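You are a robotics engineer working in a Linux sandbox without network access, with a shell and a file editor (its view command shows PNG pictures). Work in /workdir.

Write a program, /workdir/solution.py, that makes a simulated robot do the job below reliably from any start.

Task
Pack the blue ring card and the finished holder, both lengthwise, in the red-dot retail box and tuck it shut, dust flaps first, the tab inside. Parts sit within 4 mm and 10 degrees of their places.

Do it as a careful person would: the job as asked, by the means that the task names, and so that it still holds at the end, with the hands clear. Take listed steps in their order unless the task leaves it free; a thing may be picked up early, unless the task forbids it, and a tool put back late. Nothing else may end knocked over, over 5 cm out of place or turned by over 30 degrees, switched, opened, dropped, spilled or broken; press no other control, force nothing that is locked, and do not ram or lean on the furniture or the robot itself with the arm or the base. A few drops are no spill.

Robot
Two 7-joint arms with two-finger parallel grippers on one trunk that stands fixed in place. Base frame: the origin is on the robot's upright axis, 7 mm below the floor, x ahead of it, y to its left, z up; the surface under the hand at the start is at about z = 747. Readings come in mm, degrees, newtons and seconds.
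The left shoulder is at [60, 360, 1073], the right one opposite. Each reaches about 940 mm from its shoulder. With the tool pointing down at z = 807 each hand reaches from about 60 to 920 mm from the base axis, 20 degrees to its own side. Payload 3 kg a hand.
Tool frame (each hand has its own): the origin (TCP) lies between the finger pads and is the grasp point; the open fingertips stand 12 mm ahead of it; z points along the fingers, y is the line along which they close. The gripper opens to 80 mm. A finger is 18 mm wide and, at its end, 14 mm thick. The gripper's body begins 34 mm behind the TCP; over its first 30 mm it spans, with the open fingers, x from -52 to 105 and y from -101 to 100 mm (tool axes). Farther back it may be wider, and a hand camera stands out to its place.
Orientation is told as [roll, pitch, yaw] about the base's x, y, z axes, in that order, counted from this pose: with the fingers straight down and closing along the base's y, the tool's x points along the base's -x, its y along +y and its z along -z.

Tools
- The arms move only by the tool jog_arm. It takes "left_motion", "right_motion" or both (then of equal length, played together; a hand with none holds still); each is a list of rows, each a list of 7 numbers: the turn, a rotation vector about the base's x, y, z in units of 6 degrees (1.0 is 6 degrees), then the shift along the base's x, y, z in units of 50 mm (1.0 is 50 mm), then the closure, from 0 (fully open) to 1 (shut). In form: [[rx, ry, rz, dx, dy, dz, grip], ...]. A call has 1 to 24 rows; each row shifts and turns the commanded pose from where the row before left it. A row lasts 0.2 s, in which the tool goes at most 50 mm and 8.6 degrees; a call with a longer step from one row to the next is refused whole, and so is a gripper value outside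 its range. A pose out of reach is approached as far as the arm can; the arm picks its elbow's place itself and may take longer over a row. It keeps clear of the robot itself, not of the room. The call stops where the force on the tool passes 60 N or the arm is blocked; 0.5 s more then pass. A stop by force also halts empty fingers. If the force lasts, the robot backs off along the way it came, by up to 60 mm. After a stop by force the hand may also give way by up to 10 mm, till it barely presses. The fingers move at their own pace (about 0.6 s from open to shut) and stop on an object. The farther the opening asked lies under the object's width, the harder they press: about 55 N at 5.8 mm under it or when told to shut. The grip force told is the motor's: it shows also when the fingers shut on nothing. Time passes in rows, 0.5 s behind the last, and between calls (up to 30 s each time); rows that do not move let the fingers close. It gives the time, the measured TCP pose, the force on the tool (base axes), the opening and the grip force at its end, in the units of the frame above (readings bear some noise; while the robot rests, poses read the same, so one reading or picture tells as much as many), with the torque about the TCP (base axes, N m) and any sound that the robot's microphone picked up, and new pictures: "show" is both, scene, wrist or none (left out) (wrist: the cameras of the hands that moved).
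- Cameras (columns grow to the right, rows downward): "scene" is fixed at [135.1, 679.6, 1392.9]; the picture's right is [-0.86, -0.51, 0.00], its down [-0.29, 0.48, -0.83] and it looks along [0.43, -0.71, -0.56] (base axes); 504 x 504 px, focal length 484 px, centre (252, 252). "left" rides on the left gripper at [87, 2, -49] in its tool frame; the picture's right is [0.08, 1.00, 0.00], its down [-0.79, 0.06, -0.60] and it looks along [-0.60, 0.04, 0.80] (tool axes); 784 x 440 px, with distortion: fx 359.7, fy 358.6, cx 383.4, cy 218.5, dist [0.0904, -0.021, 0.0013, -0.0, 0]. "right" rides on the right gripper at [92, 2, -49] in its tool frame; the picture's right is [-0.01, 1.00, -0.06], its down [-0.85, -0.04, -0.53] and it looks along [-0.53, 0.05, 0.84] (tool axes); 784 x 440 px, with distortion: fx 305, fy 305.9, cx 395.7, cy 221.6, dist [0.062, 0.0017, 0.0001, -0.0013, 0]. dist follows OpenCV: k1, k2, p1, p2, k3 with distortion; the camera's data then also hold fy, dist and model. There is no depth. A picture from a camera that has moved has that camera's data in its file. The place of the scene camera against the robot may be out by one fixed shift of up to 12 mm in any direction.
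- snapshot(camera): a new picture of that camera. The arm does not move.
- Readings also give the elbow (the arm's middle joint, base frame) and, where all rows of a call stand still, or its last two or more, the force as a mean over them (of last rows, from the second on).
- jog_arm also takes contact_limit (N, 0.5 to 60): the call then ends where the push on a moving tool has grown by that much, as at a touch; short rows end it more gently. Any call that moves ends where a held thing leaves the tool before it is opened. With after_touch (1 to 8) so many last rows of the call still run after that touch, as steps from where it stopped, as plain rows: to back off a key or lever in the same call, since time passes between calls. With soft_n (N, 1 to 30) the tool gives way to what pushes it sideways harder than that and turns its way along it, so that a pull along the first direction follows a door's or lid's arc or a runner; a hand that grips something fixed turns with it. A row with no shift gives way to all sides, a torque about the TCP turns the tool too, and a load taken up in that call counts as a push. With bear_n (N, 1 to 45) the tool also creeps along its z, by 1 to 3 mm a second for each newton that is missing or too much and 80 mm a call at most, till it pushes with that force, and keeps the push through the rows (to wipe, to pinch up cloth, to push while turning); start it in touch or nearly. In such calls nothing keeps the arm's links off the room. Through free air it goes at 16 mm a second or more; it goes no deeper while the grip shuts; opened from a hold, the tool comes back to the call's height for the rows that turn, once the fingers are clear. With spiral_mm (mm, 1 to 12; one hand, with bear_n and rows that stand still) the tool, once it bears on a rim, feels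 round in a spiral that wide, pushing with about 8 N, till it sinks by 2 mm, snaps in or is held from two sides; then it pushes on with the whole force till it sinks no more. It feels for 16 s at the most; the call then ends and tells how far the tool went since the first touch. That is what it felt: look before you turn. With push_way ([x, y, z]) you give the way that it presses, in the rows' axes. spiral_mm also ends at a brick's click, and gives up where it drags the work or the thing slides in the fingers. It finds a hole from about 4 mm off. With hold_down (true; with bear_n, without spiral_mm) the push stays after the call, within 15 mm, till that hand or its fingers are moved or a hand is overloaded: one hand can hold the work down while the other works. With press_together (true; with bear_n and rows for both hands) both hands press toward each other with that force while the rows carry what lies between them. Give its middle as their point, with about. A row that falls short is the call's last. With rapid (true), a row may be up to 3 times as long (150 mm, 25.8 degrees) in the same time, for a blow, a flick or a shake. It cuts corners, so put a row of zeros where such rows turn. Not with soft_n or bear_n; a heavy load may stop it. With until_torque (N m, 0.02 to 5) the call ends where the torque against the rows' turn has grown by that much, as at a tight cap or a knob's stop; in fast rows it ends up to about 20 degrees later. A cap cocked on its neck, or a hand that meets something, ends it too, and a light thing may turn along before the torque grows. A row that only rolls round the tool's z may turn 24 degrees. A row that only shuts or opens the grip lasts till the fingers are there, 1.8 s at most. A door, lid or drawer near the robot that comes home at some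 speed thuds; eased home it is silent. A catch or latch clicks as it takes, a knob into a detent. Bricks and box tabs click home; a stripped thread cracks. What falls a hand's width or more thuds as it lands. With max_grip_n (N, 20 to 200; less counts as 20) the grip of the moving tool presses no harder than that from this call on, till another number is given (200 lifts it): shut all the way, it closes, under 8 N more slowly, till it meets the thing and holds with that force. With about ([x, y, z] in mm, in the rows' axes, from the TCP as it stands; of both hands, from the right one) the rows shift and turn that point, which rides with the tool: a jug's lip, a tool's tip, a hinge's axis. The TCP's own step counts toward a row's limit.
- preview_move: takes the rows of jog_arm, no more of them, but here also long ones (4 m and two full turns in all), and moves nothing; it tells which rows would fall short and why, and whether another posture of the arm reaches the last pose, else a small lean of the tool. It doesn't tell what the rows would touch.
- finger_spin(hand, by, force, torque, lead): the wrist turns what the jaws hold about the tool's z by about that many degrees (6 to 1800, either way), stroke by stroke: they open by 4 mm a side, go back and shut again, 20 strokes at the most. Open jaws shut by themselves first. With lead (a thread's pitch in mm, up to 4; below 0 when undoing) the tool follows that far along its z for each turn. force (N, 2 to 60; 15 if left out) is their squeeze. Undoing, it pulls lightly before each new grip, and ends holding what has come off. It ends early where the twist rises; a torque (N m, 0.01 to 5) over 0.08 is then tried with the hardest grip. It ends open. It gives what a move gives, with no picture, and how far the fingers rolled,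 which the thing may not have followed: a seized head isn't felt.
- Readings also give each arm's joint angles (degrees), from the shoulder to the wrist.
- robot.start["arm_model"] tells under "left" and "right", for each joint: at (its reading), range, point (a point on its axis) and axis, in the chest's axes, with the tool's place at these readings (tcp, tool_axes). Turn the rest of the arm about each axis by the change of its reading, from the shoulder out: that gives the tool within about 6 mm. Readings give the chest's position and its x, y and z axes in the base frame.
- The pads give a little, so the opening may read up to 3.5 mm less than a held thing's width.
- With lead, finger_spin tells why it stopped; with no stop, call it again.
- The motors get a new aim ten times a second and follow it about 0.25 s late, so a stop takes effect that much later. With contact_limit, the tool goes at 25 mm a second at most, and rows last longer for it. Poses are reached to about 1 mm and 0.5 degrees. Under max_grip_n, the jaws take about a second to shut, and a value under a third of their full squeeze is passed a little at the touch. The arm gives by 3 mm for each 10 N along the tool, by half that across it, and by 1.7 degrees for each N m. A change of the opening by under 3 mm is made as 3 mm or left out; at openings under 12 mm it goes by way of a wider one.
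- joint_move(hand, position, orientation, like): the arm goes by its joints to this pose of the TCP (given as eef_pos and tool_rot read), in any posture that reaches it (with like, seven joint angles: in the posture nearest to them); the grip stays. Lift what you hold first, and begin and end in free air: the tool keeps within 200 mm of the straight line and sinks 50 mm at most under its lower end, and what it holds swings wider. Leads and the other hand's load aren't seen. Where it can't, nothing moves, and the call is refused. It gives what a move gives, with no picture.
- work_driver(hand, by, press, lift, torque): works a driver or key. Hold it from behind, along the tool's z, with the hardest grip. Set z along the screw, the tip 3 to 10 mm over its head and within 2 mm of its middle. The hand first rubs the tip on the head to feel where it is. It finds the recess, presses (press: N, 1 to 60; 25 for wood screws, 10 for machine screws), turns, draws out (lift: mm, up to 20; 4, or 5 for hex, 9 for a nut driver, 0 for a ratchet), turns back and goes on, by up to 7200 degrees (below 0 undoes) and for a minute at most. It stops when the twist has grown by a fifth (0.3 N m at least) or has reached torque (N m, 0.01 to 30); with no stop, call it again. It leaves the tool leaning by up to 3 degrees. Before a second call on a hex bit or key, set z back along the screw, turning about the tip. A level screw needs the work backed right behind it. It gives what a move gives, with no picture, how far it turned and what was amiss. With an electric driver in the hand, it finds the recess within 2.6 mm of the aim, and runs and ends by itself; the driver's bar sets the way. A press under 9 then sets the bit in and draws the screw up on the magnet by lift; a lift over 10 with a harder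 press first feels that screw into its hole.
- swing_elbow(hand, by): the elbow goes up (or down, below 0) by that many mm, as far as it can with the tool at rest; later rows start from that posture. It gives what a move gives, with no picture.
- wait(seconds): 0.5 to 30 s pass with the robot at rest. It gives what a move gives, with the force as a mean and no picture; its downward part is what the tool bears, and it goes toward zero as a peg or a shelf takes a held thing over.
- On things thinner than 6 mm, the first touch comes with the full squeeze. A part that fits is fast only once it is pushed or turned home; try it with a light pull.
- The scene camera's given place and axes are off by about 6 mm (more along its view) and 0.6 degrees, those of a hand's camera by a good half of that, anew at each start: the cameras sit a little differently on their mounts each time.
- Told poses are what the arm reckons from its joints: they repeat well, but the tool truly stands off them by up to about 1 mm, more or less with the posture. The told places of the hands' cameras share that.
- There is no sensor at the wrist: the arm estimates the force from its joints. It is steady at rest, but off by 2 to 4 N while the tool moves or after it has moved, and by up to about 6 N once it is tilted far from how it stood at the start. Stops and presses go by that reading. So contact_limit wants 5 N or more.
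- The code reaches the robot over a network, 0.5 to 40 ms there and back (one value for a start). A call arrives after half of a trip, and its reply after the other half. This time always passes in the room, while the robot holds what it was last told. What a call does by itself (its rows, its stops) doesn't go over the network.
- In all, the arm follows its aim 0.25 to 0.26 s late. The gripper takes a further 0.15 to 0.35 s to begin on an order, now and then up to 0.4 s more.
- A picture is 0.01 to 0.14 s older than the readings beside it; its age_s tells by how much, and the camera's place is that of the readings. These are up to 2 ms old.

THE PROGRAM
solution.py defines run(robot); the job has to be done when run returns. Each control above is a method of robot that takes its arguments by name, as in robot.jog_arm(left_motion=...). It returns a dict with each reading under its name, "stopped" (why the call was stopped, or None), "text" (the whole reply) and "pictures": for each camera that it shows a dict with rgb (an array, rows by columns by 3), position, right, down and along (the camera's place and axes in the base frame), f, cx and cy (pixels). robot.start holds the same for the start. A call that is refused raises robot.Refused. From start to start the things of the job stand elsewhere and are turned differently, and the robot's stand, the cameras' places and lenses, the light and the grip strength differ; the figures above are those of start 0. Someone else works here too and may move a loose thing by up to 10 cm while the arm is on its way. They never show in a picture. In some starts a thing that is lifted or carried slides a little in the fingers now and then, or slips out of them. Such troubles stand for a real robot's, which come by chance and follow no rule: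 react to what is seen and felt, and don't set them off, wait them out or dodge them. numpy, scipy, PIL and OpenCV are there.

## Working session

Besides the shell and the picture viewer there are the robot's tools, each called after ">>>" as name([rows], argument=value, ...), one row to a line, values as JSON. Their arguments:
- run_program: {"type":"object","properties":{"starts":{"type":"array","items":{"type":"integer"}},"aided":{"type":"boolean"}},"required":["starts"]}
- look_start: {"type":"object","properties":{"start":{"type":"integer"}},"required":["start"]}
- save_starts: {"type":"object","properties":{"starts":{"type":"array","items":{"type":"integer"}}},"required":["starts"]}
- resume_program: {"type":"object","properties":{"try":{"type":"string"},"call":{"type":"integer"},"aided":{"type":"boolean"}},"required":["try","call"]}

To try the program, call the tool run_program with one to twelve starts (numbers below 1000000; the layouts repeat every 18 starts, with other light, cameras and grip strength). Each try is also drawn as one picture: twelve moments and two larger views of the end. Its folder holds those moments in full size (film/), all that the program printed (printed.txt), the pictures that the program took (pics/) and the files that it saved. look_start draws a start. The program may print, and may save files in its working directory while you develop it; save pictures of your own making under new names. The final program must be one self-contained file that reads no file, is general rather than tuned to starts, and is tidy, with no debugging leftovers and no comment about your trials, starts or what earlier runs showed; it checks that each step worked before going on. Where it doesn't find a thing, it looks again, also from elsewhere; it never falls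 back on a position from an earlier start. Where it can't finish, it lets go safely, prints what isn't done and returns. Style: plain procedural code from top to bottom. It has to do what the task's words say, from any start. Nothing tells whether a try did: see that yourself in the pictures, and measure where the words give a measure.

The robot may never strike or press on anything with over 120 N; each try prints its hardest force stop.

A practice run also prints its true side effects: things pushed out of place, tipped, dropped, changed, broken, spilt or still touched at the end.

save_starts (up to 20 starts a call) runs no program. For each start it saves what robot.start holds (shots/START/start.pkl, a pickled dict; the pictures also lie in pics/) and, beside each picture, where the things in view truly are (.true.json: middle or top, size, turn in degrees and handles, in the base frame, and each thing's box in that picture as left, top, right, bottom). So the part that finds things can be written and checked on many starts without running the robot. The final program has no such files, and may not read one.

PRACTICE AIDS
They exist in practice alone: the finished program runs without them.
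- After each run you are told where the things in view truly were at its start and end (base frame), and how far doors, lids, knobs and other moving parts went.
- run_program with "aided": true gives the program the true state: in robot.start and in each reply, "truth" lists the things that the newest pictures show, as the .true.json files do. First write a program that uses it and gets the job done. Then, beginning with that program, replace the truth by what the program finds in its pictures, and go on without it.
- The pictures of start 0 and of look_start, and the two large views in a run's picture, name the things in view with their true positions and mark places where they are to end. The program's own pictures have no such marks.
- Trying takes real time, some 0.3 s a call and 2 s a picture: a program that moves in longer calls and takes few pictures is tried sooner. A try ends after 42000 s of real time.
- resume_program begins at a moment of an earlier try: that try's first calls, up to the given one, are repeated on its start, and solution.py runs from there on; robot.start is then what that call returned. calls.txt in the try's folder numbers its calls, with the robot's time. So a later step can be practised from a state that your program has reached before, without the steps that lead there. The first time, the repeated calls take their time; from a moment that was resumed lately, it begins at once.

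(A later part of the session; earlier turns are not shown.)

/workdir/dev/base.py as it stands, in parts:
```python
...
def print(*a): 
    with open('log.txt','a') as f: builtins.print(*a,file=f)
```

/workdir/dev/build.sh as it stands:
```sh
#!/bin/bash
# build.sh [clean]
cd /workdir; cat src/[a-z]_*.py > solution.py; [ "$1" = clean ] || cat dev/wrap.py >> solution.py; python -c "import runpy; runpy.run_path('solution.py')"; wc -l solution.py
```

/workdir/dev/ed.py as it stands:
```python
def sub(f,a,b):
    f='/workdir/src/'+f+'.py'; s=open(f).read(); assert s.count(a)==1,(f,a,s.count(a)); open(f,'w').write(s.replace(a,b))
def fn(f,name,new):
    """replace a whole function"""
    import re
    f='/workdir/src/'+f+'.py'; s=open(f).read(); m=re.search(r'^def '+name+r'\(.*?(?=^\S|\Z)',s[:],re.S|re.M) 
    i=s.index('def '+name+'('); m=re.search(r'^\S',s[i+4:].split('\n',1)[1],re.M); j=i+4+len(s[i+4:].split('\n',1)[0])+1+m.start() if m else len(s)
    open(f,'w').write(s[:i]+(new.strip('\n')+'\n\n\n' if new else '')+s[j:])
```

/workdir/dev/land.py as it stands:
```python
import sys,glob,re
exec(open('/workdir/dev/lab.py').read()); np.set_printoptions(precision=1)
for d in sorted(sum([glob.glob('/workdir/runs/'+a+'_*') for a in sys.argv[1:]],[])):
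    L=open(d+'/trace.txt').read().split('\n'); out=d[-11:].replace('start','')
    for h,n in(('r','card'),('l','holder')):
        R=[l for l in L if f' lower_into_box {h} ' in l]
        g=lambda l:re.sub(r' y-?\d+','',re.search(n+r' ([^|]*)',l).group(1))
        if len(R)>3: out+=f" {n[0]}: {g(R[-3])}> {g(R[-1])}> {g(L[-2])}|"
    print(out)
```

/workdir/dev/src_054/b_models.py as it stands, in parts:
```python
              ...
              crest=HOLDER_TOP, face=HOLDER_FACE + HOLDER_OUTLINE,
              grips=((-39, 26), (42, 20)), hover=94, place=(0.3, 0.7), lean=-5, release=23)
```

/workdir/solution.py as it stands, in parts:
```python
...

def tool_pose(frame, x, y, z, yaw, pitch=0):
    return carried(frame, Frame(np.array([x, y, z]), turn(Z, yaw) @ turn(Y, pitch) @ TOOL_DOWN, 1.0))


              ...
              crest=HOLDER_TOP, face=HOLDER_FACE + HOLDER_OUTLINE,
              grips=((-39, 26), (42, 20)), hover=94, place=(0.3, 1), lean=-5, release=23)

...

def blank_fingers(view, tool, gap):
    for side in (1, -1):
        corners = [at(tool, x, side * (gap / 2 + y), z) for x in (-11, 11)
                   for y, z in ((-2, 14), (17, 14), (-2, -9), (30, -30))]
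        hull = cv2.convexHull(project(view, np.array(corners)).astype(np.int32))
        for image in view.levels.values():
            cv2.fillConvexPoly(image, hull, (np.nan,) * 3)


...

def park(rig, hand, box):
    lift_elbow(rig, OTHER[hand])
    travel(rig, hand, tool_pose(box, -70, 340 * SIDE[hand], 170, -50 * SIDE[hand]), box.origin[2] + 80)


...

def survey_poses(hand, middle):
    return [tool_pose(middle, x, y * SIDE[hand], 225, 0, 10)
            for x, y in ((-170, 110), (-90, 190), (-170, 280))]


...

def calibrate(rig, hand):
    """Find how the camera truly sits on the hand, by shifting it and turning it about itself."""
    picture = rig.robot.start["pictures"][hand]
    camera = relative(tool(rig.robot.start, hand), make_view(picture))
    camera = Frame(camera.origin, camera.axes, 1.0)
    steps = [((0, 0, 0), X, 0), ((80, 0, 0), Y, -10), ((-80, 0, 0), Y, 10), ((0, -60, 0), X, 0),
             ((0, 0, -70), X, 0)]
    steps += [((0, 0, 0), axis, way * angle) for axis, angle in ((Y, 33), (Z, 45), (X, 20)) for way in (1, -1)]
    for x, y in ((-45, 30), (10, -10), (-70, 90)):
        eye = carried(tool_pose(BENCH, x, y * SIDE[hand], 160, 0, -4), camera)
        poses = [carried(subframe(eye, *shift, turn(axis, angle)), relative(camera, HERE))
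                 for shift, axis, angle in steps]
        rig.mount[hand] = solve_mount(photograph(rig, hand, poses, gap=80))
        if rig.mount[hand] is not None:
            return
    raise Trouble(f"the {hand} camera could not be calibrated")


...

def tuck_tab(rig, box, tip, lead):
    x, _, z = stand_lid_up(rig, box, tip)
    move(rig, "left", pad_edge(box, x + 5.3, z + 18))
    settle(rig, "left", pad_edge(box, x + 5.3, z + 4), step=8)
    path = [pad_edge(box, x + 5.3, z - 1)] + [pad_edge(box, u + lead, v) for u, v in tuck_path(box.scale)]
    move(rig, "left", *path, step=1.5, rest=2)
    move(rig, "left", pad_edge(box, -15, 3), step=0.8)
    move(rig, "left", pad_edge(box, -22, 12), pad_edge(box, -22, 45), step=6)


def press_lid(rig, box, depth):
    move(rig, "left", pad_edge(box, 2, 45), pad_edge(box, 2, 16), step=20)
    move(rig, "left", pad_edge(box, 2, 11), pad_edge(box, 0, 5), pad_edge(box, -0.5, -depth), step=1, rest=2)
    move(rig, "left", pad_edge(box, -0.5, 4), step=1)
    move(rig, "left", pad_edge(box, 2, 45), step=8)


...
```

>>> run_program(starts=[119,120,121,122,123,124,125,126,127,128,129,130], aided=true)

```text
start 119: the program ran to its end; ended at 426 s after 323 calls; force stops 0; side effects: none; picture: runs/054_start119/film.png
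truly, at the start (base frame, mm): ring card middle [492.0, -160.0, 807.0], turned 91.0 degrees; finished holder middle [475.0, 210.0, 785.0], turned 36.0 degrees; red-dot retail box right dust flap middle [585.0, -44.0, 885.0], turned to 92.0 degrees (shut 0.0, open 90.0); red-dot retail box tuck tab middle [597.0, 32.0, 904.0], turned to 20.0 degrees (shut 90.0, open 22.0); red-dot retail box lid middle [596.0, 32.0, 888.0], turned to 100.0 degrees (shut 0.0, open 110.0); red-dot retail box middle [583.0, 32.0, 819.0], turned -89.0 degrees; red-dot retail box left dust flap middle [583.0, 109.0, 885.0], turned to 92.0 degrees (shut 0.0, open 90.0); packing pallet middle [546.0, 32.0, 774.0], turned -89.0 degrees; green-sealed box middle [649.0, 450.0, 816.0], turned -98.0 degrees; red-sealed box middle [706.0, 440.0, 816.0], turned -98.0 degrees; retail box leaflet middle [875.0, 32.0, 882.0], turned -80.0 degrees; blue-sealed box middle [764.0, 434.0, 816.0], turned -98.0 degrees
truly, at the end (base frame, mm): red-dot retail box lid middle [584.0, 32.0, 878.0], turned to -0.0 degrees (shut 0.0, open 110.0); red-dot retail box right dust flap middle [584.0, -36.0, 877.0], turned to 0.8 degrees (shut 0.0, open 90.0); red-dot retail box middle [583.0, 32.0, 819.0], turned -89.0 degrees; packing pallet middle [546.0, 32.0, 774.0], turned -89.0 degrees; retail box leaflet middle [875.0, 32.0, 882.0], turned -80.0 degrees
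truly, parts that move: red-dot retail box right dust flap turns from 0 (shut) to 90 (open) degrees: 92 at the start, -0 to 92 on the way, 0.8 at the end; red-dot retail box tuck tab turns from 90 (shut) to 22 (open) degrees: 20 at the start, -0 to 124.6 on the way, 87.8 at the end; red-dot retail box lid turns from 0 (shut) to 110 (open) degrees: 100 at the start, -0 to 175 on the way, -0 at the end; red-dot retail box left dust flap turns from 0 (shut) to 90 (open) degrees: 92 at the start, -0 to 92 on the way, 0.8 at the end
The card and the holder are packed, and the box is tucked shut.

start 120: the program ran to its end; ended at 439 s after 334 calls; force stops 0; side effects: none; picture: runs/054_start120/film.png
truly, at the start (base frame, mm): ring card middle [394.0, -194.0, 792.0], turned 92.0 degrees; finished holder middle [395.0, 196.0, 768.0], turned 162.0 degrees; red-dot retail box right dust flap middle [489.0, -69.0, 875.0], turned to 92.0 degrees (shut 0.0, open 90.0); red-dot retail box left dust flap middle [483.0, 93.0, 875.0], turned to 92.0 degrees (shut 0.0, open 90.0); red-dot retail box tuck tab middle [499.0, 13.0, 895.0], turned to 20.0 degrees (shut 90.0, open 22.0); red-dot retail box lid middle [499.0, 13.0, 878.0], turned to 100.0 degrees (shut 0.0, open 110.0); green-sealed box middle [559.0, 448.0, 798.0], turned -91.0 degrees; red-sealed box middle [617.0, 445.0, 798.0], turned -91.0 degrees; blue-sealed box middle [675.0, 446.0, 798.0], turned -91.0 degrees; red-dot retail box middle [485.0, 12.0, 805.0], turned -88.0 degrees; orange-sealed box middle [733.0, 442.0, 798.0], turned -91.0 degrees; ribbed foam stand middle [646.0, 446.0, 748.0], turned -91.0 degrees; retail box leaflet middle [753.0, 39.0, 864.0], turned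 -92.0 degrees; packing pallet middle [446.0, 11.0, 757.0], turned -88.0 degrees
truly, at the end (base frame, mm): red-dot retail box lid middle [486.0, 11.0, 867.0], turned to -0.0 degrees (shut 0.0, open 110.0); red-dot retail box right dust flap middle [488.0, -61.0, 866.0], turned to 0.9 degrees (shut 0.0, open 90.0); red-dot retail box middle [485.0, 11.0, 805.0], turned -88.0 degrees; packing pallet middle [446.0, 11.0, 757.0], turned -88.0 degrees; retail box leaflet middle [753.0, 39.0, 864.0], turned -92.0 degrees
truly, parts that move: red-dot retail box right dust flap turns from 0 (shut) to 90 (open) degrees: 92 at the start, -0 to 92 on the way, 0.9 at the end; red-dot retail box left dust flap turns from 0 (shut) to 90 (open) degrees: 92 at the start, -0 to 92 on the way, 0.9 at the end; red-dot retail box tuck tab turns from 90 (shut) to 22 (open) degrees: 20 at the start, -0 to 118.4 on the way, 88.3 at the end; red-dot retail box lid turns from 0 (shut) to 110 (open) degrees: 100 at the start, -0 to 175 on the way, -0 at the end
The card and the holder are packed, and the box is tucked shut.

start 121: the program ran to its end; ended at 431 s after 323 calls; force stops 0; side effects: none; picture: runs/054_start121/film.png
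truly, at the start (base frame, mm): ring card middle [514.0, -159.0, 793.0], turned 93.0 degrees; finished holder middle [472.0, 236.0, 770.0], turned -172.0 degrees; red-dot retail box right dust flap middle [603.0, -38.0, 872.0], turned to 92.0 degrees (shut 0.0, open 90.0); red-dot retail box tuck tab middle [612.0, 40.0, 891.0], turned to 20.0 degrees (shut 90.0, open 22.0); red-dot retail box left dust flap middle [595.0, 116.0, 872.0], turned to 92.0 degrees (shut 0.0, open 90.0); red-dot retail box lid middle [611.0, 40.0, 874.0], turned to 100.0 degrees (shut 0.0, open 110.0); red-dot retail box middle [599.0, 39.0, 805.0], turned -87.0 degrees; red-sealed box middle [687.0, 531.0, 801.0], turned -102.0 degrees; green-sealed box middle [631.0, 545.0, 801.0], turned -102.0 degrees; blue-sealed box middle [745.0, 521.0, 801.0], turned -102.0 degrees; packing pallet middle [561.0, 37.0, 759.0], turned -87.0 degrees; orange-sealed box middle [801.0, 507.0, 801.0], turned -102.0 degrees; ribbed foam stand middle [716.0, 527.0, 751.0], turned -102.0 degrees
truly, at the end (base frame, mm): red-dot retail box lid middle [599.0, 39.0, 864.0], turned to -0.0 degrees (shut 0.0, open 110.0); red-dot retail box right dust flap middle [602.0, -30.0, 863.0], turned to 0.9 degrees (shut 0.0, open 90.0); red-dot retail box middle [598.0, 39.0, 805.0], turned -87.0 degrees; packing pallet middle [561.0, 37.0, 759.0], turned -87.0 degrees; retail box leaflet middle [892.0, 47.0, 867.0], turned -83.0 degrees
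truly, parts that move: red-dot retail box right dust flap turns from 0 (shut) to 90 (open) degrees: 92 at the start, 0.5 to 92 on the way, 0.9 at the end; red-dot retail box tuck tab turns from 90 (shut) to 22 (open) degrees: 20 at the start, -0 to 115.7 on the way, 87.8 at the end; red-dot retail box left dust flap turns from 0 (shut) to 90 (open) degrees: 92 at the start, 0.6 to 92 on the way, 0.9 at the end; red-dot retail box lid turns from 0 (shut) to 110 (open) degrees: 100 at the start, -0 to 175 on the way, -0 at the end
The card and the holder are packed, and the box is tucked shut.

start 122: the program ran to its end; ended at 432 s after 324 calls; force stops 0; side effects: none; picture: runs/054_start122/film.png
truly, at the start (base frame, mm): ring card middle [446.0, -104.0, 795.0], turned 95.0 degrees; finished holder middle [418.0, 283.0, 770.0], turned 154.0 degrees; red-dot retail box right dust flap middle [534.0, 26.0, 877.0], turned to 92.0 degrees (shut 0.0, open 90.0); red-dot retail box tuck tab middle [541.0, 107.0, 897.0], turned to 20.0 degrees (shut 90.0, open 22.0); red-dot retail box left dust flap middle [520.0, 187.0, 877.0], turned to 92.0 degrees (shut 0.0, open 90.0); red-dot retail box lid middle [540.0, 107.0, 880.0], turned to 100.0 degrees (shut 0.0, open 110.0); red-dot retail box middle [527.0, 106.0, 807.0], turned -85.0 degrees; packing pallet middle [487.0, 103.0, 759.0], turned -85.0 degrees; green-sealed box middle [606.0, 619.0, 800.0], turned -95.0 degrees; red-sealed box middle [664.0, 612.0, 800.0], turned -95.0 degrees; retail box leaflet middle [785.0, 213.0, 866.0], turned -75.0 degrees; blue-sealed box middle [722.0, 610.0, 800.0], turned -95.0 degrees; ribbed foam stand middle [693.0, 612.0, 750.0], turned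 -95.0 degrees
truly, at the end (base frame, mm): red-dot retail box lid middle [527.0, 106.0, 869.0], turned to -0.0 degrees (shut 0.0, open 110.0); red-dot retail box right dust flap middle [533.0, 34.0, 868.0], turned to 0.9 degrees (shut 0.0, open 90.0); red-dot retail box middle [526.0, 106.0, 807.0], turned -85.0 degrees; packing pallet middle [487.0, 103.0, 759.0], turned -85.0 degrees; retail box leaflet middle [785.0, 213.0, 866.0], turned -75.0 degrees
truly, parts that move: red-dot retail box right dust flap turns from 0 (shut) to 90 (open) degrees: 92 at the start, -0 to 92 on the way, 0.9 at the end; red-dot retail box tuck tab turns from 90 (shut) to 22 (open) degrees: 20 at the start, -0 to 125 on the way, 87.9 at the end; red-dot retail box left dust flap turns from 0 (shut) to 90 (open) degrees: 92 at the start, -0 to 92 on the way, 0.9 at the end; red-dot retail box lid turns from 0 (shut) to 110 (open) degrees: 100 at the start, -0 to 175 on the way, -0 at the end
The card and the holder are packed, and the box is tucked shut.

start 123: the program ran to its end; ended at 455 s after 345 calls; force stops 0; side effects: none; picture: runs/054_start123/film.png
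truly, at the start (base frame, mm): ring card middle [369.0, -146.0, 803.0], turned 89.0 degrees; finished holder middle [377.0, 232.0, 783.0], turned -91.0 degrees; red-dot retail box right dust flap middle [465.0, -33.0, 881.0], turned to 92.0 degrees (shut 0.0, open 90.0); red-dot retail box tuck tab middle [480.0, 43.0, 900.0], turned to 20.0 degrees (shut 90.0, open 22.0); red-dot retail box lid middle [479.0, 43.0, 884.0], turned to 100.0 degrees (shut 0.0, open 110.0); red-dot retail box middle [466.0, 43.0, 815.0], turned -91.0 degrees; orange-sealed box middle [687.0, 454.0, 812.0], turned -124.0 degrees; retail box leaflet middle [720.0, 114.0, 878.0], turned -92.0 degrees; blue-sealed box middle [640.0, 488.0, 812.0], turned -124.0 degrees; red-sealed box middle [591.0, 519.0, 812.0], turned -124.0 degrees; packing pallet middle [429.0, 44.0, 770.0], turned -91.0 degrees; green-sealed box middle [544.0, 553.0, 812.0], turned -124.0 degrees; ribbed foam stand middle [616.0, 504.0, 763.0], turned -124.0 degrees
truly, at the end (base frame, mm): red-dot retail box lid middle [467.0, 43.0, 874.0], turned to -0.0 degrees (shut 0.0, open 110.0); red-dot retail box right dust flap middle [466.0, -25.0, 873.0], turned to 0.8 degrees (shut 0.0, open 90.0); red-dot retail box middle [466.0, 43.0, 815.0], turned -91.0 degrees; packing pallet middle [429.0, 44.0, 770.0], turned -91.0 degrees; retail box leaflet middle [720.0, 114.0, 878.0], turned -92.0 degrees
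truly, parts that move: red-dot retail box right dust flap turns from 0 (shut) to 90 (open) degrees: 92 at the start, -0 to 92 on the way, 0.8 at the end; red-dot retail box tuck tab turns from 90 (shut) to 22 (open) degrees: 20 at the start, -0 to 113.1 on the way, 88.9 at the end; red-dot retail box lid turns from 0 (shut) to 110 (open) degrees: 100 at the start, -0 to 175 on the way, -0 at the end; red-dot retail box left dust flap turns from 0 (shut) to 90 (open) degrees: 92 at the start, -0 to 92 on the way, 0.8 at the end
The card and the holder are packed, and the box is tucked shut.
Not done: the holder was not seen within 4 mm of its place.

start 124: the program ran to its end; ended at 427 s after 323 calls; force stops 0; side effects: none; picture: runs/054_start124/film.png
truly, at the start (base frame, mm): ring card middle [466.0, -146.0, 805.0], turned 92.0 degrees; finished holder middle [452.0, 222.0, 782.0], turned 179.0 degrees; red-dot retail box left dust flap middle [549.0, 130.0, 884.0], turned to 92.0 degrees (shut 0.0, open 90.0); red-dot retail box right dust flap middle [556.0, -25.0, 884.0], turned to 92.0 degrees (shut 0.0, open 90.0); red-dot retail box tuck tab middle [566.0, 53.0, 904.0], turned to 20.0 degrees (shut 90.0, open 22.0); red-dot retail box lid middle [565.0, 53.0, 887.0], turned to 100.0 degrees (shut 0.0, open 110.0); retail box leaflet middle [807.0, -7.0, 879.0], turned -93.0 degrees; red-dot retail box middle [552.0, 52.0, 817.0], turned -88.0 degrees; blue-sealed box middle [752.0, 461.0, 812.0], turned -126.0 degrees; red-sealed box middle [704.0, 493.0, 812.0], turned -126.0 degrees; packing pallet middle [514.0, 51.0, 771.0], turned -88.0 degrees; orange-sealed box middle [797.0, 425.0, 812.0], turned -126.0 degrees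; green-sealed box middle [659.0, 529.0, 812.0], turned -126.0 degrees; ribbed foam stand middle [728.0, 478.0, 763.0], turned -126.0 degrees
truly, at the end (base frame, mm): red-dot retail box lid middle [552.0, 52.0, 877.0], turned to -0.0 degrees (shut 0.0, open 110.0); red-dot retail box right dust flap middle [555.0, -17.0, 876.0], turned to 0.8 degrees (shut 0.0, open 90.0); red-dot retail box middle [551.0, 52.0, 817.0], turned -87.0 degrees; packing pallet middle [514.0, 51.0, 771.0], turned -88.0 degrees; retail box leaflet middle [807.0, -7.0, 879.0], turned -93.0 degrees
truly, parts that move: red-dot retail box left dust flap turns from 0 (shut) to 90 (open) degrees: 92 at the start, 0.1 to 92 on the way, 0.8 at the end; red-dot retail box right dust flap turns from 0 (shut) to 90 (open) degrees: 92 at the start, -0 to 92 on the way, 0.8 at the end; red-dot retail box tuck tab turns from 90 (shut) to 22 (open) degrees: 20 at the start, 6 to 115.9 on the way, 87.8 at the end; red-dot retail box lid turns from 0 (shut) to 110 (open) degrees: 100 at the start, -0 to 175 on the way, -0 at the end
The card and the holder are packed, and the box is tucked shut.

start 125: the program ran to its end; ended at 423 s after 323 calls; force stops 0; side effects: none; picture: runs/054_start125/film.png
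truly, at the start (base frame, mm): ring card middle [411.0, -168.0, 804.0], turned 96.0 degrees; finished holder middle [378.0, 210.0, 781.0], turned 46.0 degrees; red-dot retail box left dust flap middle [476.0, 108.0, 882.0], turned to 92.0 degrees (shut 0.0, open 90.0); red-dot retail box tuck tab middle [497.0, 33.0, 901.0], turned to 20.0 degrees (shut 90.0, open 22.0); red-dot retail box right dust flap middle [492.0, -44.0, 882.0], turned to 92.0 degrees (shut 0.0, open 90.0); red-dot retail box lid middle [496.0, 33.0, 885.0], turned to 100.0 degrees (shut 0.0, open 110.0); red-dot retail box middle [483.0, 32.0, 816.0], turned -84.0 degrees; red-sealed box middle [545.0, 492.0, 814.0], turned -105.0 degrees; green-sealed box middle [489.0, 509.0, 814.0], turned -105.0 degrees; blue-sealed box middle [601.0, 479.0, 814.0], turned -105.0 degrees; orange-sealed box middle [657.0, 462.0, 814.0], turned -105.0 degrees; retail box leaflet middle [757.0, 21.0, 879.0], turned -84.0 degrees; packing pallet middle [446.0, 28.0, 771.0], turned -84.0 degrees; ribbed foam stand middle [573.0, 487.0, 763.0], turned -105.0 degrees
truly, at the end (base frame, mm): red-dot retail box lid middle [483.0, 31.0, 875.0], turned to -0.0 degrees (shut 0.0, open 110.0); red-dot retail box middle [483.0, 31.0, 816.0], turned -84.0 degrees; packing pallet middle [446.0, 28.0, 771.0], turned -84.0 degrees; retail box leaflet middle [757.0, 21.0, 879.0], turned -84.0 degrees
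truly, parts that move: red-dot retail box left dust flap turns from 0 (shut) to 90 (open) degrees: 92 at the start, -0 to 92 on the way, 0.8 at the end; red-dot retail box tuck tab turns from 90 (shut) to 22 (open) degrees: 20 at the start, -0 to 116.5 on the way, 87.8 at the end; red-dot retail box right dust flap turns from 0 (shut) to 90 (open) degrees: 92 at the start, -0 to 92 on the way, 0.8 at the end; red-dot retail box lid turns from 0 (shut) to 110 (open) degrees: 100 at the start, -0 to 175 on the way, -0 at the end
The card and the holder are packed, and the box is tucked shut.

start 126: the program ran to its end; ended at 424 s after 322 calls; force stops 0; side effects: none; picture: runs/054_start126/film.png
truly, at the start (base frame, mm): ring card middle [456.0, -157.0, 808.0], turned 90.0 degrees; finished holder middle [442.0, 237.0, 784.0], turned -142.0 degrees; red-dot retail box left dust flap middle [553.0, 126.0, 890.0], turned to 92.0 degrees (shut 0.0, open 90.0); red-dot retail box right dust flap middle [554.0, -35.0, 890.0], turned to 92.0 degrees (shut 0.0, open 90.0); red-dot retail box tuck tab middle [567.0, 45.0, 910.0], turned to 20.0 degrees (shut 90.0, open 22.0); red-dot retail box lid middle [567.0, 45.0, 893.0], turned to 100.0 degrees (shut 0.0, open 110.0); red-dot retail box middle [553.0, 45.0, 820.0], turned -90.0 degrees; orange-sealed box middle [807.0, 428.0, 814.0], turned -139.0 degrees; blue-sealed box middle [771.0, 473.0, 814.0], turned -139.0 degrees; red-sealed box middle [731.0, 515.0, 814.0], turned -139.0 degrees; retail box leaflet middle [845.0, 101.0, 879.0], turned -103.0 degrees; packing pallet middle [514.0, 45.0, 772.0], turned -90.0 degrees; green-sealed box middle [694.0, 560.0, 814.0], turned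 -139.0 degrees; ribbed foam stand middle [752.0, 495.0, 764.0], turned -139.0 degrees
truly, at the end (base frame, mm): red-dot retail box lid middle [553.0, 45.0, 882.0], turned to -0.0 degrees (shut 0.0, open 110.0); red-dot retail box middle [552.0, 45.0, 820.0], turned -90.0 degrees; packing pallet middle [514.0, 45.0, 772.0], turned -90.0 degrees; retail box leaflet middle [845.0, 101.0, 879.0], turned -103.0 degrees
truly, parts that move: red-dot retail box left dust flap turns from 0 (shut) to 90 (open) degrees: 92 at the start, -0 to 92 on the way, 0.9 at the end; red-dot retail box right dust flap turns from 0 (shut) to 90 (open) degrees: 92 at the start, -0 to 92 on the way, 0.9 at the end; red-dot retail box tuck tab turns from 90 (shut) to 22 (open) degrees: 20 at the start, -0 to 121.4 on the way, 87.9 at the end; red-dot retail box lid turns from 0 (shut) to 110 (open) degrees: 100 at the start, -0 to 175 on the way, -0 at the end
The card and the holder are packed, and the box is tucked shut.

start 127: the program ran to its end; ended at 446 s after 334 calls; force stops 0; side effects: none; picture: runs/054_start127/film.png
truly, at the start (base frame, mm): ring card middle [414.0, -111.0, 794.0], turned 85.0 degrees; finished holder middle [443.0, 254.0, 771.0], turned 19.0 degrees; red-dot retail box left dust flap middle [532.0, 146.0, 872.0], turned to 92.0 degrees (shut 0.0, open 90.0); red-dot retail box right dust flap middle [518.0, -5.0, 872.0], turned to 92.0 degrees (shut 0.0, open 90.0); red-dot retail box tuck tab middle [538.0, 69.0, 891.0], turned to 20.0 degrees (shut 90.0, open 22.0); red-dot retail box lid middle [537.0, 69.0, 875.0], turned to 100.0 degrees (shut 0.0, open 110.0); retail box leaflet middle [806.0, 43.0,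 869.0], turned -99.0 degrees; red-dot retail box middle [524.0, 70.0, 806.0], turned -95.0 degrees; packing pallet middle [487.0, 74.0, 761.0], turned -95.0 degrees; green-sealed box middle [614.0, 494.0, 804.0], turned -85.0 degrees; red-sealed box middle [672.0, 498.0, 804.0], turned -85.0 degrees
truly, at the end (base frame, mm): red-dot retail box lid middle [525.0, 70.0, 865.0], turned to -0.0 degrees (shut 0.0, open 110.0); red-dot retail box right dust flap middle [518.0, 2.0, 863.0], turned to 0.9 degrees (shut 0.0, open 90.0); red-dot retail box middle [524.0, 70.0, 806.0], turned -95.0 degrees; packing pallet middle [487.0, 74.0, 761.0], turned -95.0 degrees; retail box leaflet middle [806.0, 43.0, 869.0], turned -99.0 degrees
truly, parts that move: red-dot retail box left dust flap turns from 0 (shut) to 90 (open) degrees: 92 at the start, -0 to 92 on the way, 0.9 at the end; red-dot retail box right dust flap turns from 0 (shut) to 90 (open) degrees: 92 at the start, -0 to 92 on the way, 0.9 at the end; red-dot retail box tuck tab turns from 90 (shut) to 22 (open) degrees: 20 at the start, -0 to 117.6 on the way, 87.8 at the end; red-dot retail box lid turns from 0 (shut) to 110 (open) degrees: 100 at the start, -0 to 175 on the way, -0 at the end
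The card and the holder are packed, and the box is tucked shut.

start 128: the program ran to its end; ended at 413 s after 322 calls; force stops 0; side effects: none; picture: runs/054_start128/film.png
truly, at the start (base frame, mm): ring card middle [427.0, -253.0, 811.0], turned 88.0 degrees; finished holder middle [420.0, 150.0, 786.0], turned 7.0 degrees; red-dot retail box left dust flap middle [537.0, 30.0, 894.0], turned to 92.0 degrees (shut 0.0, open 90.0); red-dot retail box tuck tab middle [548.0, -52.0, 915.0], turned to 20.0 degrees (shut 90.0, open 22.0); red-dot retail box lid middle [547.0, -52.0, 897.0], turned to 100.0 degrees (shut 0.0, open 110.0); red-dot retail box right dust flap middle [531.0, -134.0, 894.0], turned to 92.0 degrees (shut 0.0, open 90.0); red-dot retail box middle [534.0, -52.0, 823.0], turned -92.0 degrees; packing pallet middle [494.0, -51.0, 775.0], turned -92.0 degrees; green-sealed box middle [663.0, 443.0, 816.0], turned -108.0 degrees
truly, at the end (base frame, mm): red-dot retail box lid middle [534.0, -52.0, 886.0], turned to -0.0 degrees (shut 0.0, open 110.0); red-dot retail box middle [533.0, -52.0, 823.0], turned -92.0 degrees; packing pallet middle [494.0, -51.0, 775.0], turned -92.0 degrees; retail box leaflet middle [829.0, -66.0, 881.0], turned -101.0 degrees
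truly, parts that move: red-dot retail box left dust flap turns from 0 (shut) to 90 (open) degrees: 92 at the start, -0 to 92 on the way, 0.9 at the end; red-dot retail box tuck tab turns from 90 (shut) to 22 (open) degrees: 20 at the start, -0 to 121.9 on the way, 88.1 at the end; red-dot retail box lid turns from 0 (shut) to 110 (open) degrees: 100 at the start, -0 to 175 on the way, -0 at the end; red-dot retail box right dust flap turns from 0 (shut) to 90 (open) degrees: 92 at the start, -0 to 92 on the way, 0.9 at the end; export carton right bottom flap turns from 90 (shut) to 0 (open) degrees: -0 at the start, -0 to -0 on the way, -0 at the end
The card and the holder are packed, and the box is tucked shut.

start 129: the program ran to its end; ended at 425 s after 323 calls; force stops 0; side effects: none; picture: runs/054_start129/film.png
truly, at the start (base frame, mm): ring card middle [398.0, -226.0, 799.0], turned 93.0 degrees; finished holder middle [365.0, 147.0, 776.0], turned 170.0 degrees; red-dot retail box right dust flap middle [488.0, -105.0, 878.0], turned to 92.0 degrees (shut 0.0, open 90.0); red-dot retail box tuck tab middle [498.0, -27.0, 898.0], turned to 20.0 degrees (shut 90.0, open 22.0); red-dot retail box lid middle [497.0, -27.0, 881.0], turned to 100.0 degrees (shut 0.0, open 110.0); retail box leaflet middle [736.0, -140.0, 873.0], turned -85.0 degrees; red-dot retail box middle [484.0, -28.0, 811.0], turned -87.0 degrees; green-sealed box middle [624.0, 380.0, 808.0], turned -47.0 degrees; red-sealed box middle [667.0, 418.0, 808.0], turned -47.0 degrees; packing pallet middle [447.0, -29.0, 765.0], turned -87.0 degrees; blue-sealed box middle [708.0, 460.0, 808.0], turned -47.0 degrees
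truly, at the end (base frame, mm): red-dot retail box lid middle [485.0, -28.0, 871.0], turned to -0.0 degrees (shut 0.0, open 110.0); red-dot retail box tuck tab middle [474.0, -28.0, 865.0], turned to 87.8 degrees (shut 90.0, open 22.0); red-dot retail box right dust flap middle [488.0, -97.0, 870.0], turned to 0.8 degrees (shut 0.0, open 90.0); red-dot retail box middle [484.0, -28.0, 811.0], turned -87.0 degrees; packing pallet middle [447.0, -29.0, 765.0], turned -87.0 degrees; retail box leaflet middle [736.0, -140.0, 873.0], turned -85.0 degrees
truly, parts that move: red-dot retail box right dust flap turns from 0 (shut) to 90 (open) degrees: 92 at the start, -0 to 92 on the way, 0.8 at the end; red-dot retail box tuck tab turns from 90 (shut) to 22 (open) degrees: 20 at the start, -0 to 116 on the way, 87.8 at the end; red-dot retail box lid turns from 0 (shut) to 110 (open) degrees: 100 at the start, -0 to 175 on the way, -0 at the end; red-dot retail box left dust flap turns from 0 (shut) to 90 (open) degrees: 92 at the start, -0 to 92 on the way, 0.8 at the end; export carton right bottom flap turns from 90 (shut) to 0 (open) degrees: -0 at the start, -0 to -0 on the way, -0 at the end
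The card and the holder are packed, and the box is tucked shut.

start 130: the program ran to its end; ended at 416 s after 323 calls; force stops 0; side effects: none; picture: runs/054_start130/film.png
truly, at the start (base frame, mm): ring card middle [454.0, -299.0, 809.0], turned 85.0 degrees; finished holder middle [478.0, 83.0, 784.0], turned 171.0 degrees; red-dot retail box left dust flap middle [580.0, -26.0, 891.0], turned to 92.0 degrees (shut 0.0, open 90.0); red-dot retail box right dust flap middle [564.0, -187.0, 891.0], turned to 92.0 degrees (shut 0.0, open 90.0); red-dot retail box tuck tab middle [586.0, -108.0, 912.0], turned to 20.0 degrees (shut 90.0, open 22.0); red-dot retail box lid middle [585.0, -108.0, 894.0], turned to 100.0 degrees (shut 0.0, open 110.0); red-dot retail box middle [572.0, -107.0, 821.0], turned -95.0 degrees; blue-sealed box middle [783.0, 315.0, 814.0], turned -121.0 degrees; red-sealed box middle [732.0, 344.0, 814.0], turned -121.0 degrees; orange-sealed box middle [831.0, 284.0, 814.0], turned -121.0 degrees; retail box leaflet middle [857.0, -105.0, 880.0], turned -107.0 degrees; packing pallet middle [532.0, -103.0, 773.0], turned -95.0 degrees; green-sealed box middle [683.0, 375.0, 814.0], turned -121.0 degrees
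truly, at the end (base frame, mm): red-dot retail box lid middle [572.0, -107.0, 884.0], turned to -0.0 degrees (shut 0.0, open 110.0); red-dot retail box right dust flap middle [565.0, -179.0, 882.0], turned to 0.9 degrees (shut 0.0, open 90.0); red-dot retail box middle [571.0, -107.0, 821.0], turned -95.0 degrees; packing pallet middle [532.0, -103.0, 773.0], turned -95.0 degrees; retail box leaflet middle [857.0, -105.0, 880.0], turned -107.0 degrees
truly, parts that move: red-dot retail box left dust flap turns from 0 (shut) to 90 (open) degrees: 92 at the start, -0 to 92 on the way, 0.9 at the end; red-dot retail box right dust flap turns from 0 (shut) to 90 (open) degrees: 92 at the start, -0 to 92 on the way, 0.9 at the end; red-dot retail box tuck tab turns from 90 (shut) to 22 (open) degrees: 20 at the start, -0 to 115.1 on the way, 88 at the end; red-dot retail box lid turns from 0 (shut) to 110 (open) degrees: 100 at the start, -0 to 175 on the way, -0 at the end
The card and the holder are packed, and the box is tucked shut.
```

```bash
cd /workdir && python dev/land.py 054 | cut -c1-220
```

```text
54_119 c: 6.0,-1.0,45 t0 h1 > 7.0,-1.0,-9 t0 h-0 > 8.0,-2.1,-9 t0 h-0 | h: 1.0,1.0,54 t90 h12 > -4.0,0.0,-32 t99 h7 > 0.0,0.0,-32 t90 h7 |
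54_120 c: 7.0,-0.3,45 t0 h0 > 7.0,-0.3,-10 t0 h0 > 8.0,0.7,-10 t0 h0 | h: 0.0,0.0,55 t90 h13 > -3.1,-2.9,-34 t99 h9 > -0.1,-2.0,-34 t90 h9 |
54_121 c: 7.0,-0.4,44 t0 h1 > 7.0,-0.4,-9 t0 h1 > 7.0,-0.4,-9 t0 h1 | h: -0.1,-1.0,52 t90 h19 > -1.0,-0.9,-33 t91 h8 > -0.1,-1.0,-33 t90 h8 |
54_122 c: 7.0,-0.6,45 t0 h0 > 7.0,-0.6,-9 t0 h0 > 6.9,-1.6,-9 t0 h0 | h: 1.1,0.9,55 t90 h14 > 0.0,0.0,-34 t91 h8 > 1.0,-0.1,-34 t90 h8 |
54_123 c: 6.0,-0.9,41 t0 h1 > 6.0,-0.9,-9 t0 h-0 > 8.0,-0.9,-9 t0 h-0 | h: -1.0,-0.0,54 t90 h12 > -0.9,-4.0,-31 t91 h7 > 1.1,-3.0,-32 t90 h7 |
54_124 c: 7.0,-0.3,38 t0 h0 > 6.0,-0.2,-9 t0 h0 > 7.0,-0.3,-9 t0 h0 | h: -1.0,0.0,55 t90 h11 > -1.0,0.0,-32 t91 h8 > -1.0,0.0,-32 t90 h8 |
54_125 c: 6.2,1.4,40 t0 h1 > 6.2,1.3,-9 t0 h1 > 6.2,1.3,-9 t0 h1 | h: 0.2,2.0,54 t90 h12 > -4.0,0.4,-32 t98 h8 > 0.1,1.0,-32 t90 h8 |
54_126 c: 7.0,1.0,45 t0 h2 > 7.0,1.0,-9 t0 h1 > 8.0,1.0,-9 t0 h1 | h: 0.0,1.0,55 t90 h13 > 0.0,0.0,-33 t91 h8 > 1.0,-0.0,-33 t90 h8 |
54_127 c: 6.1,-0.4,44 t0 h-0 > -1.0,-0.1,-9 t9 h-0 > 6.0,0.5,-9 t0 h-0 | h: 0.9,1.1,52 t90 h12 > 0.0,0.0,-32 t91 h8 > 1.1,-0.9,-32 t91 h8 |
54_128 c: 6.0,1.2,45 t0 h0 > 7.0,0.3,-9 t0 h0 > 7.0,0.2,-9 t0 h0 | h: -0.0,1.0,56 t90 h14 > 0.0,0.0,-34 t91 h8 > 1.0,1.0,-34 t90 h8 |
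54_129 c: 6.0,-0.2,45 t0 h0 > 6.0,-0.2,-9 t0 h-1 > 8.0,-0.4,-9 t0 h-1 | h: 0.0,1.0,55 t90 h12 > -4.0,0.1,-32 t96 h7 > -1.9,1.1,-32 t90 h7 |
54_130 c: 6.1,-0.4,45 t0 h0 > 6.9,1.7,-9 t0 h0 > 7.9,1.7,-9 t0 h0 | h: 0.0,0.0,55 t90 h11 > 0.2,-2.0,-34 t91 h8 > 0.1,-1.0,-34 t90 h8 |
```

```bash
cd /workdir; cp -r src dev/src_054; python - <<'E'
exec(open('/workdir/dev/ed.py').read())
sub('b_models','place=(0.3, 0.7)','place=(0.3, 1)')
import glob,re
n=0
for d in sorted(glob.glob('runs/0[3-5]*/log.txt')):
    L=[l for l in open(d) if not l.startswith(' ') and 'holder ' in l and 'card ' in l]
    a=[l for l in L if ' calibrate ' in l]; b=[l for l in L if ' pick ' in l]
    if not(a and b): continue
    n+=1
    g=lambda l,k:[float(v) for v in re.search(r'\| '+k+r' (\S+)',l).group(1).split(',')[:2]]
    for k,l in(('card',b[0]),('holder',b[-1])):
        p,q=g(a[0],k),g(l,k)
        if max(abs(p[0]-q[0]),abs(p[1]-q[1]))>8: print(d,k,p,q)
print(n)
E
dev/build.sh clean; python -m pyflakes solution.py 2>&1 | head; awk 'length>115{print FILENAME":"FNR": "length}' solution.py; python - <<'E'
import ast,re
s=open('/workdir/solution.py').read(); t=ast.parse(s)
names=[n.name for n in t.body if isinstance(n,(ast.FunctionDef,ast.ClassDef))]+[x.id for n in t.body if isinstance(n,ast.Assign) for tg in n.targets for x in ast.walk(tg) if isinstance(x,ast.Name)]
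print('unused',[n for n in names if len(re.findall(r'\b'+n+r'\b',s))<2])
print('no doc',[n.name for n in t.body if isinstance(n,ast.FunctionDef) and not ast.get_docstring(n)])
print(max(map(len,s.split('\n'))))
E
```

```text
143
933 solution.py
python3.13: No module named pyflakes
unused ['run']
no doc ['turn', 'within', 'tool_pose', 'heading', 'edges', 'arc', 'mirrored', 'project', 'sight_line', 'make_view', 'blank_fingers', 'tool', 'raised', 'park', 'holding', 'survey_poses', 'tuck_tab', 'press_lid', 'run']
112
```

View /workdir/runs/053_start118/film.png

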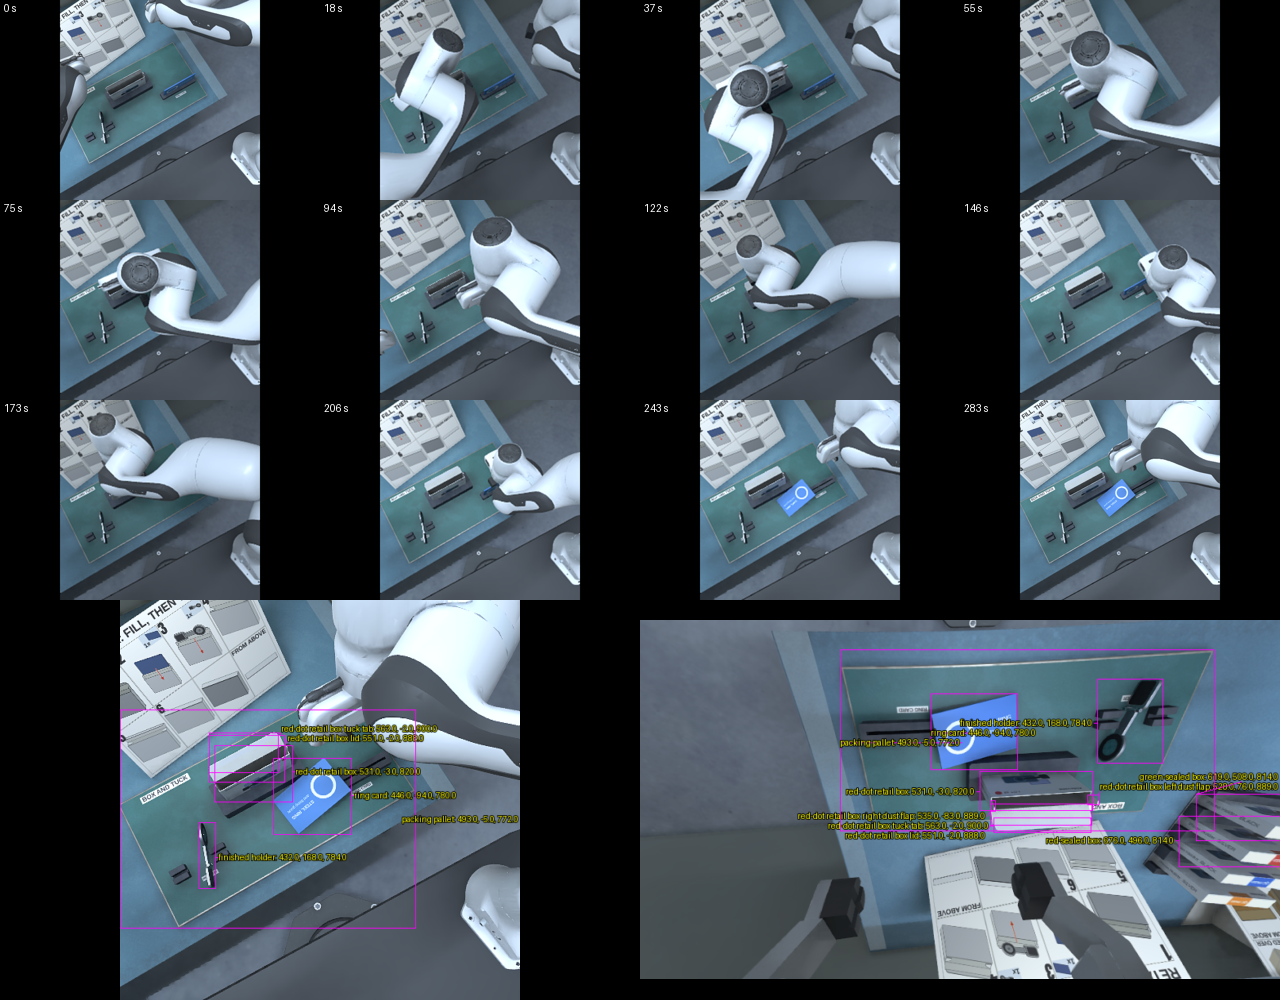

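```bash
cd /workdir && python - <<'E'
exec(open('/workdir/dev/ed.py').read())
def doc(f,sig,text): sub(f,sig+'\n',sig+'\n    """'+text+'"""\n')
doc('a_head','def tool_pose(frame, x, y, z, yaw, pitch=0):','A tool pose in a frame, turned from fingers down.')
doc('c_fit','def blank_fingers(view, tool, gap):','Mark the pixels that the fingers cover as unseen.')
doc('d_move','def park(rig, hand, box):','Take a hand out of the way, to its own side of the box.')
doc('d_move','def survey_poses(hand, middle):','Poses from which a hand overlooks its side of the bench.')
doc('f_job','def tuck_tab(rig, box, tip, lead):',"Curl the tab in with one fingertip, on a path that lies lead mm nearer the lid's hinge.")
doc('f_job','def press_lid(rig, box, depth):','Press the lid down, aiming this far under the rim.')
E
dev/build.sh clean; grep -n "#" solution.py | grep -v -- "-----" | cut -c1-140
```

```text
939 solution.py
22:BENCH = Frame(np.array([530.0, 0.0, 880.0]), np.eye(3), 1.0)  # where the search begins
31:CARD_TOP = -22.5  # the packed card's top edge against the rim
32:TIP = 12.0  # how far the fingertips stand ahead of the TCP
34:BOX_LEAN = 2.6  # degrees by which the box is leant back while it is shut
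35:BOX_GIVE = 4.3  # how far the rim, the pad and the arms give while the tab is bent
87:# A model is a list of short edges [start, end, normal, colour].  Each bounds a
88:# face with that outward normal, which lies to its left as seen from outside
89:# and stands out from its surroundings by that colour.
151:# Lid, tab and flap stand along z of a frame on their hinge.
157:# top: height of the standing part's top edge against the rim; rise: that edge over its frame;
158:# grips: where it may be taken; hover: the hand's height while it hangs over the box;
159:# place: its x and y over the box;
160:# lean: how it is let go, so that it lands without sliding along the box;
161:# release: the lowest height at which the fingers stay off the lid.
745:            if part is HOLDER:  # it may lean into the shade, so it is looked for once the box is tipped
```

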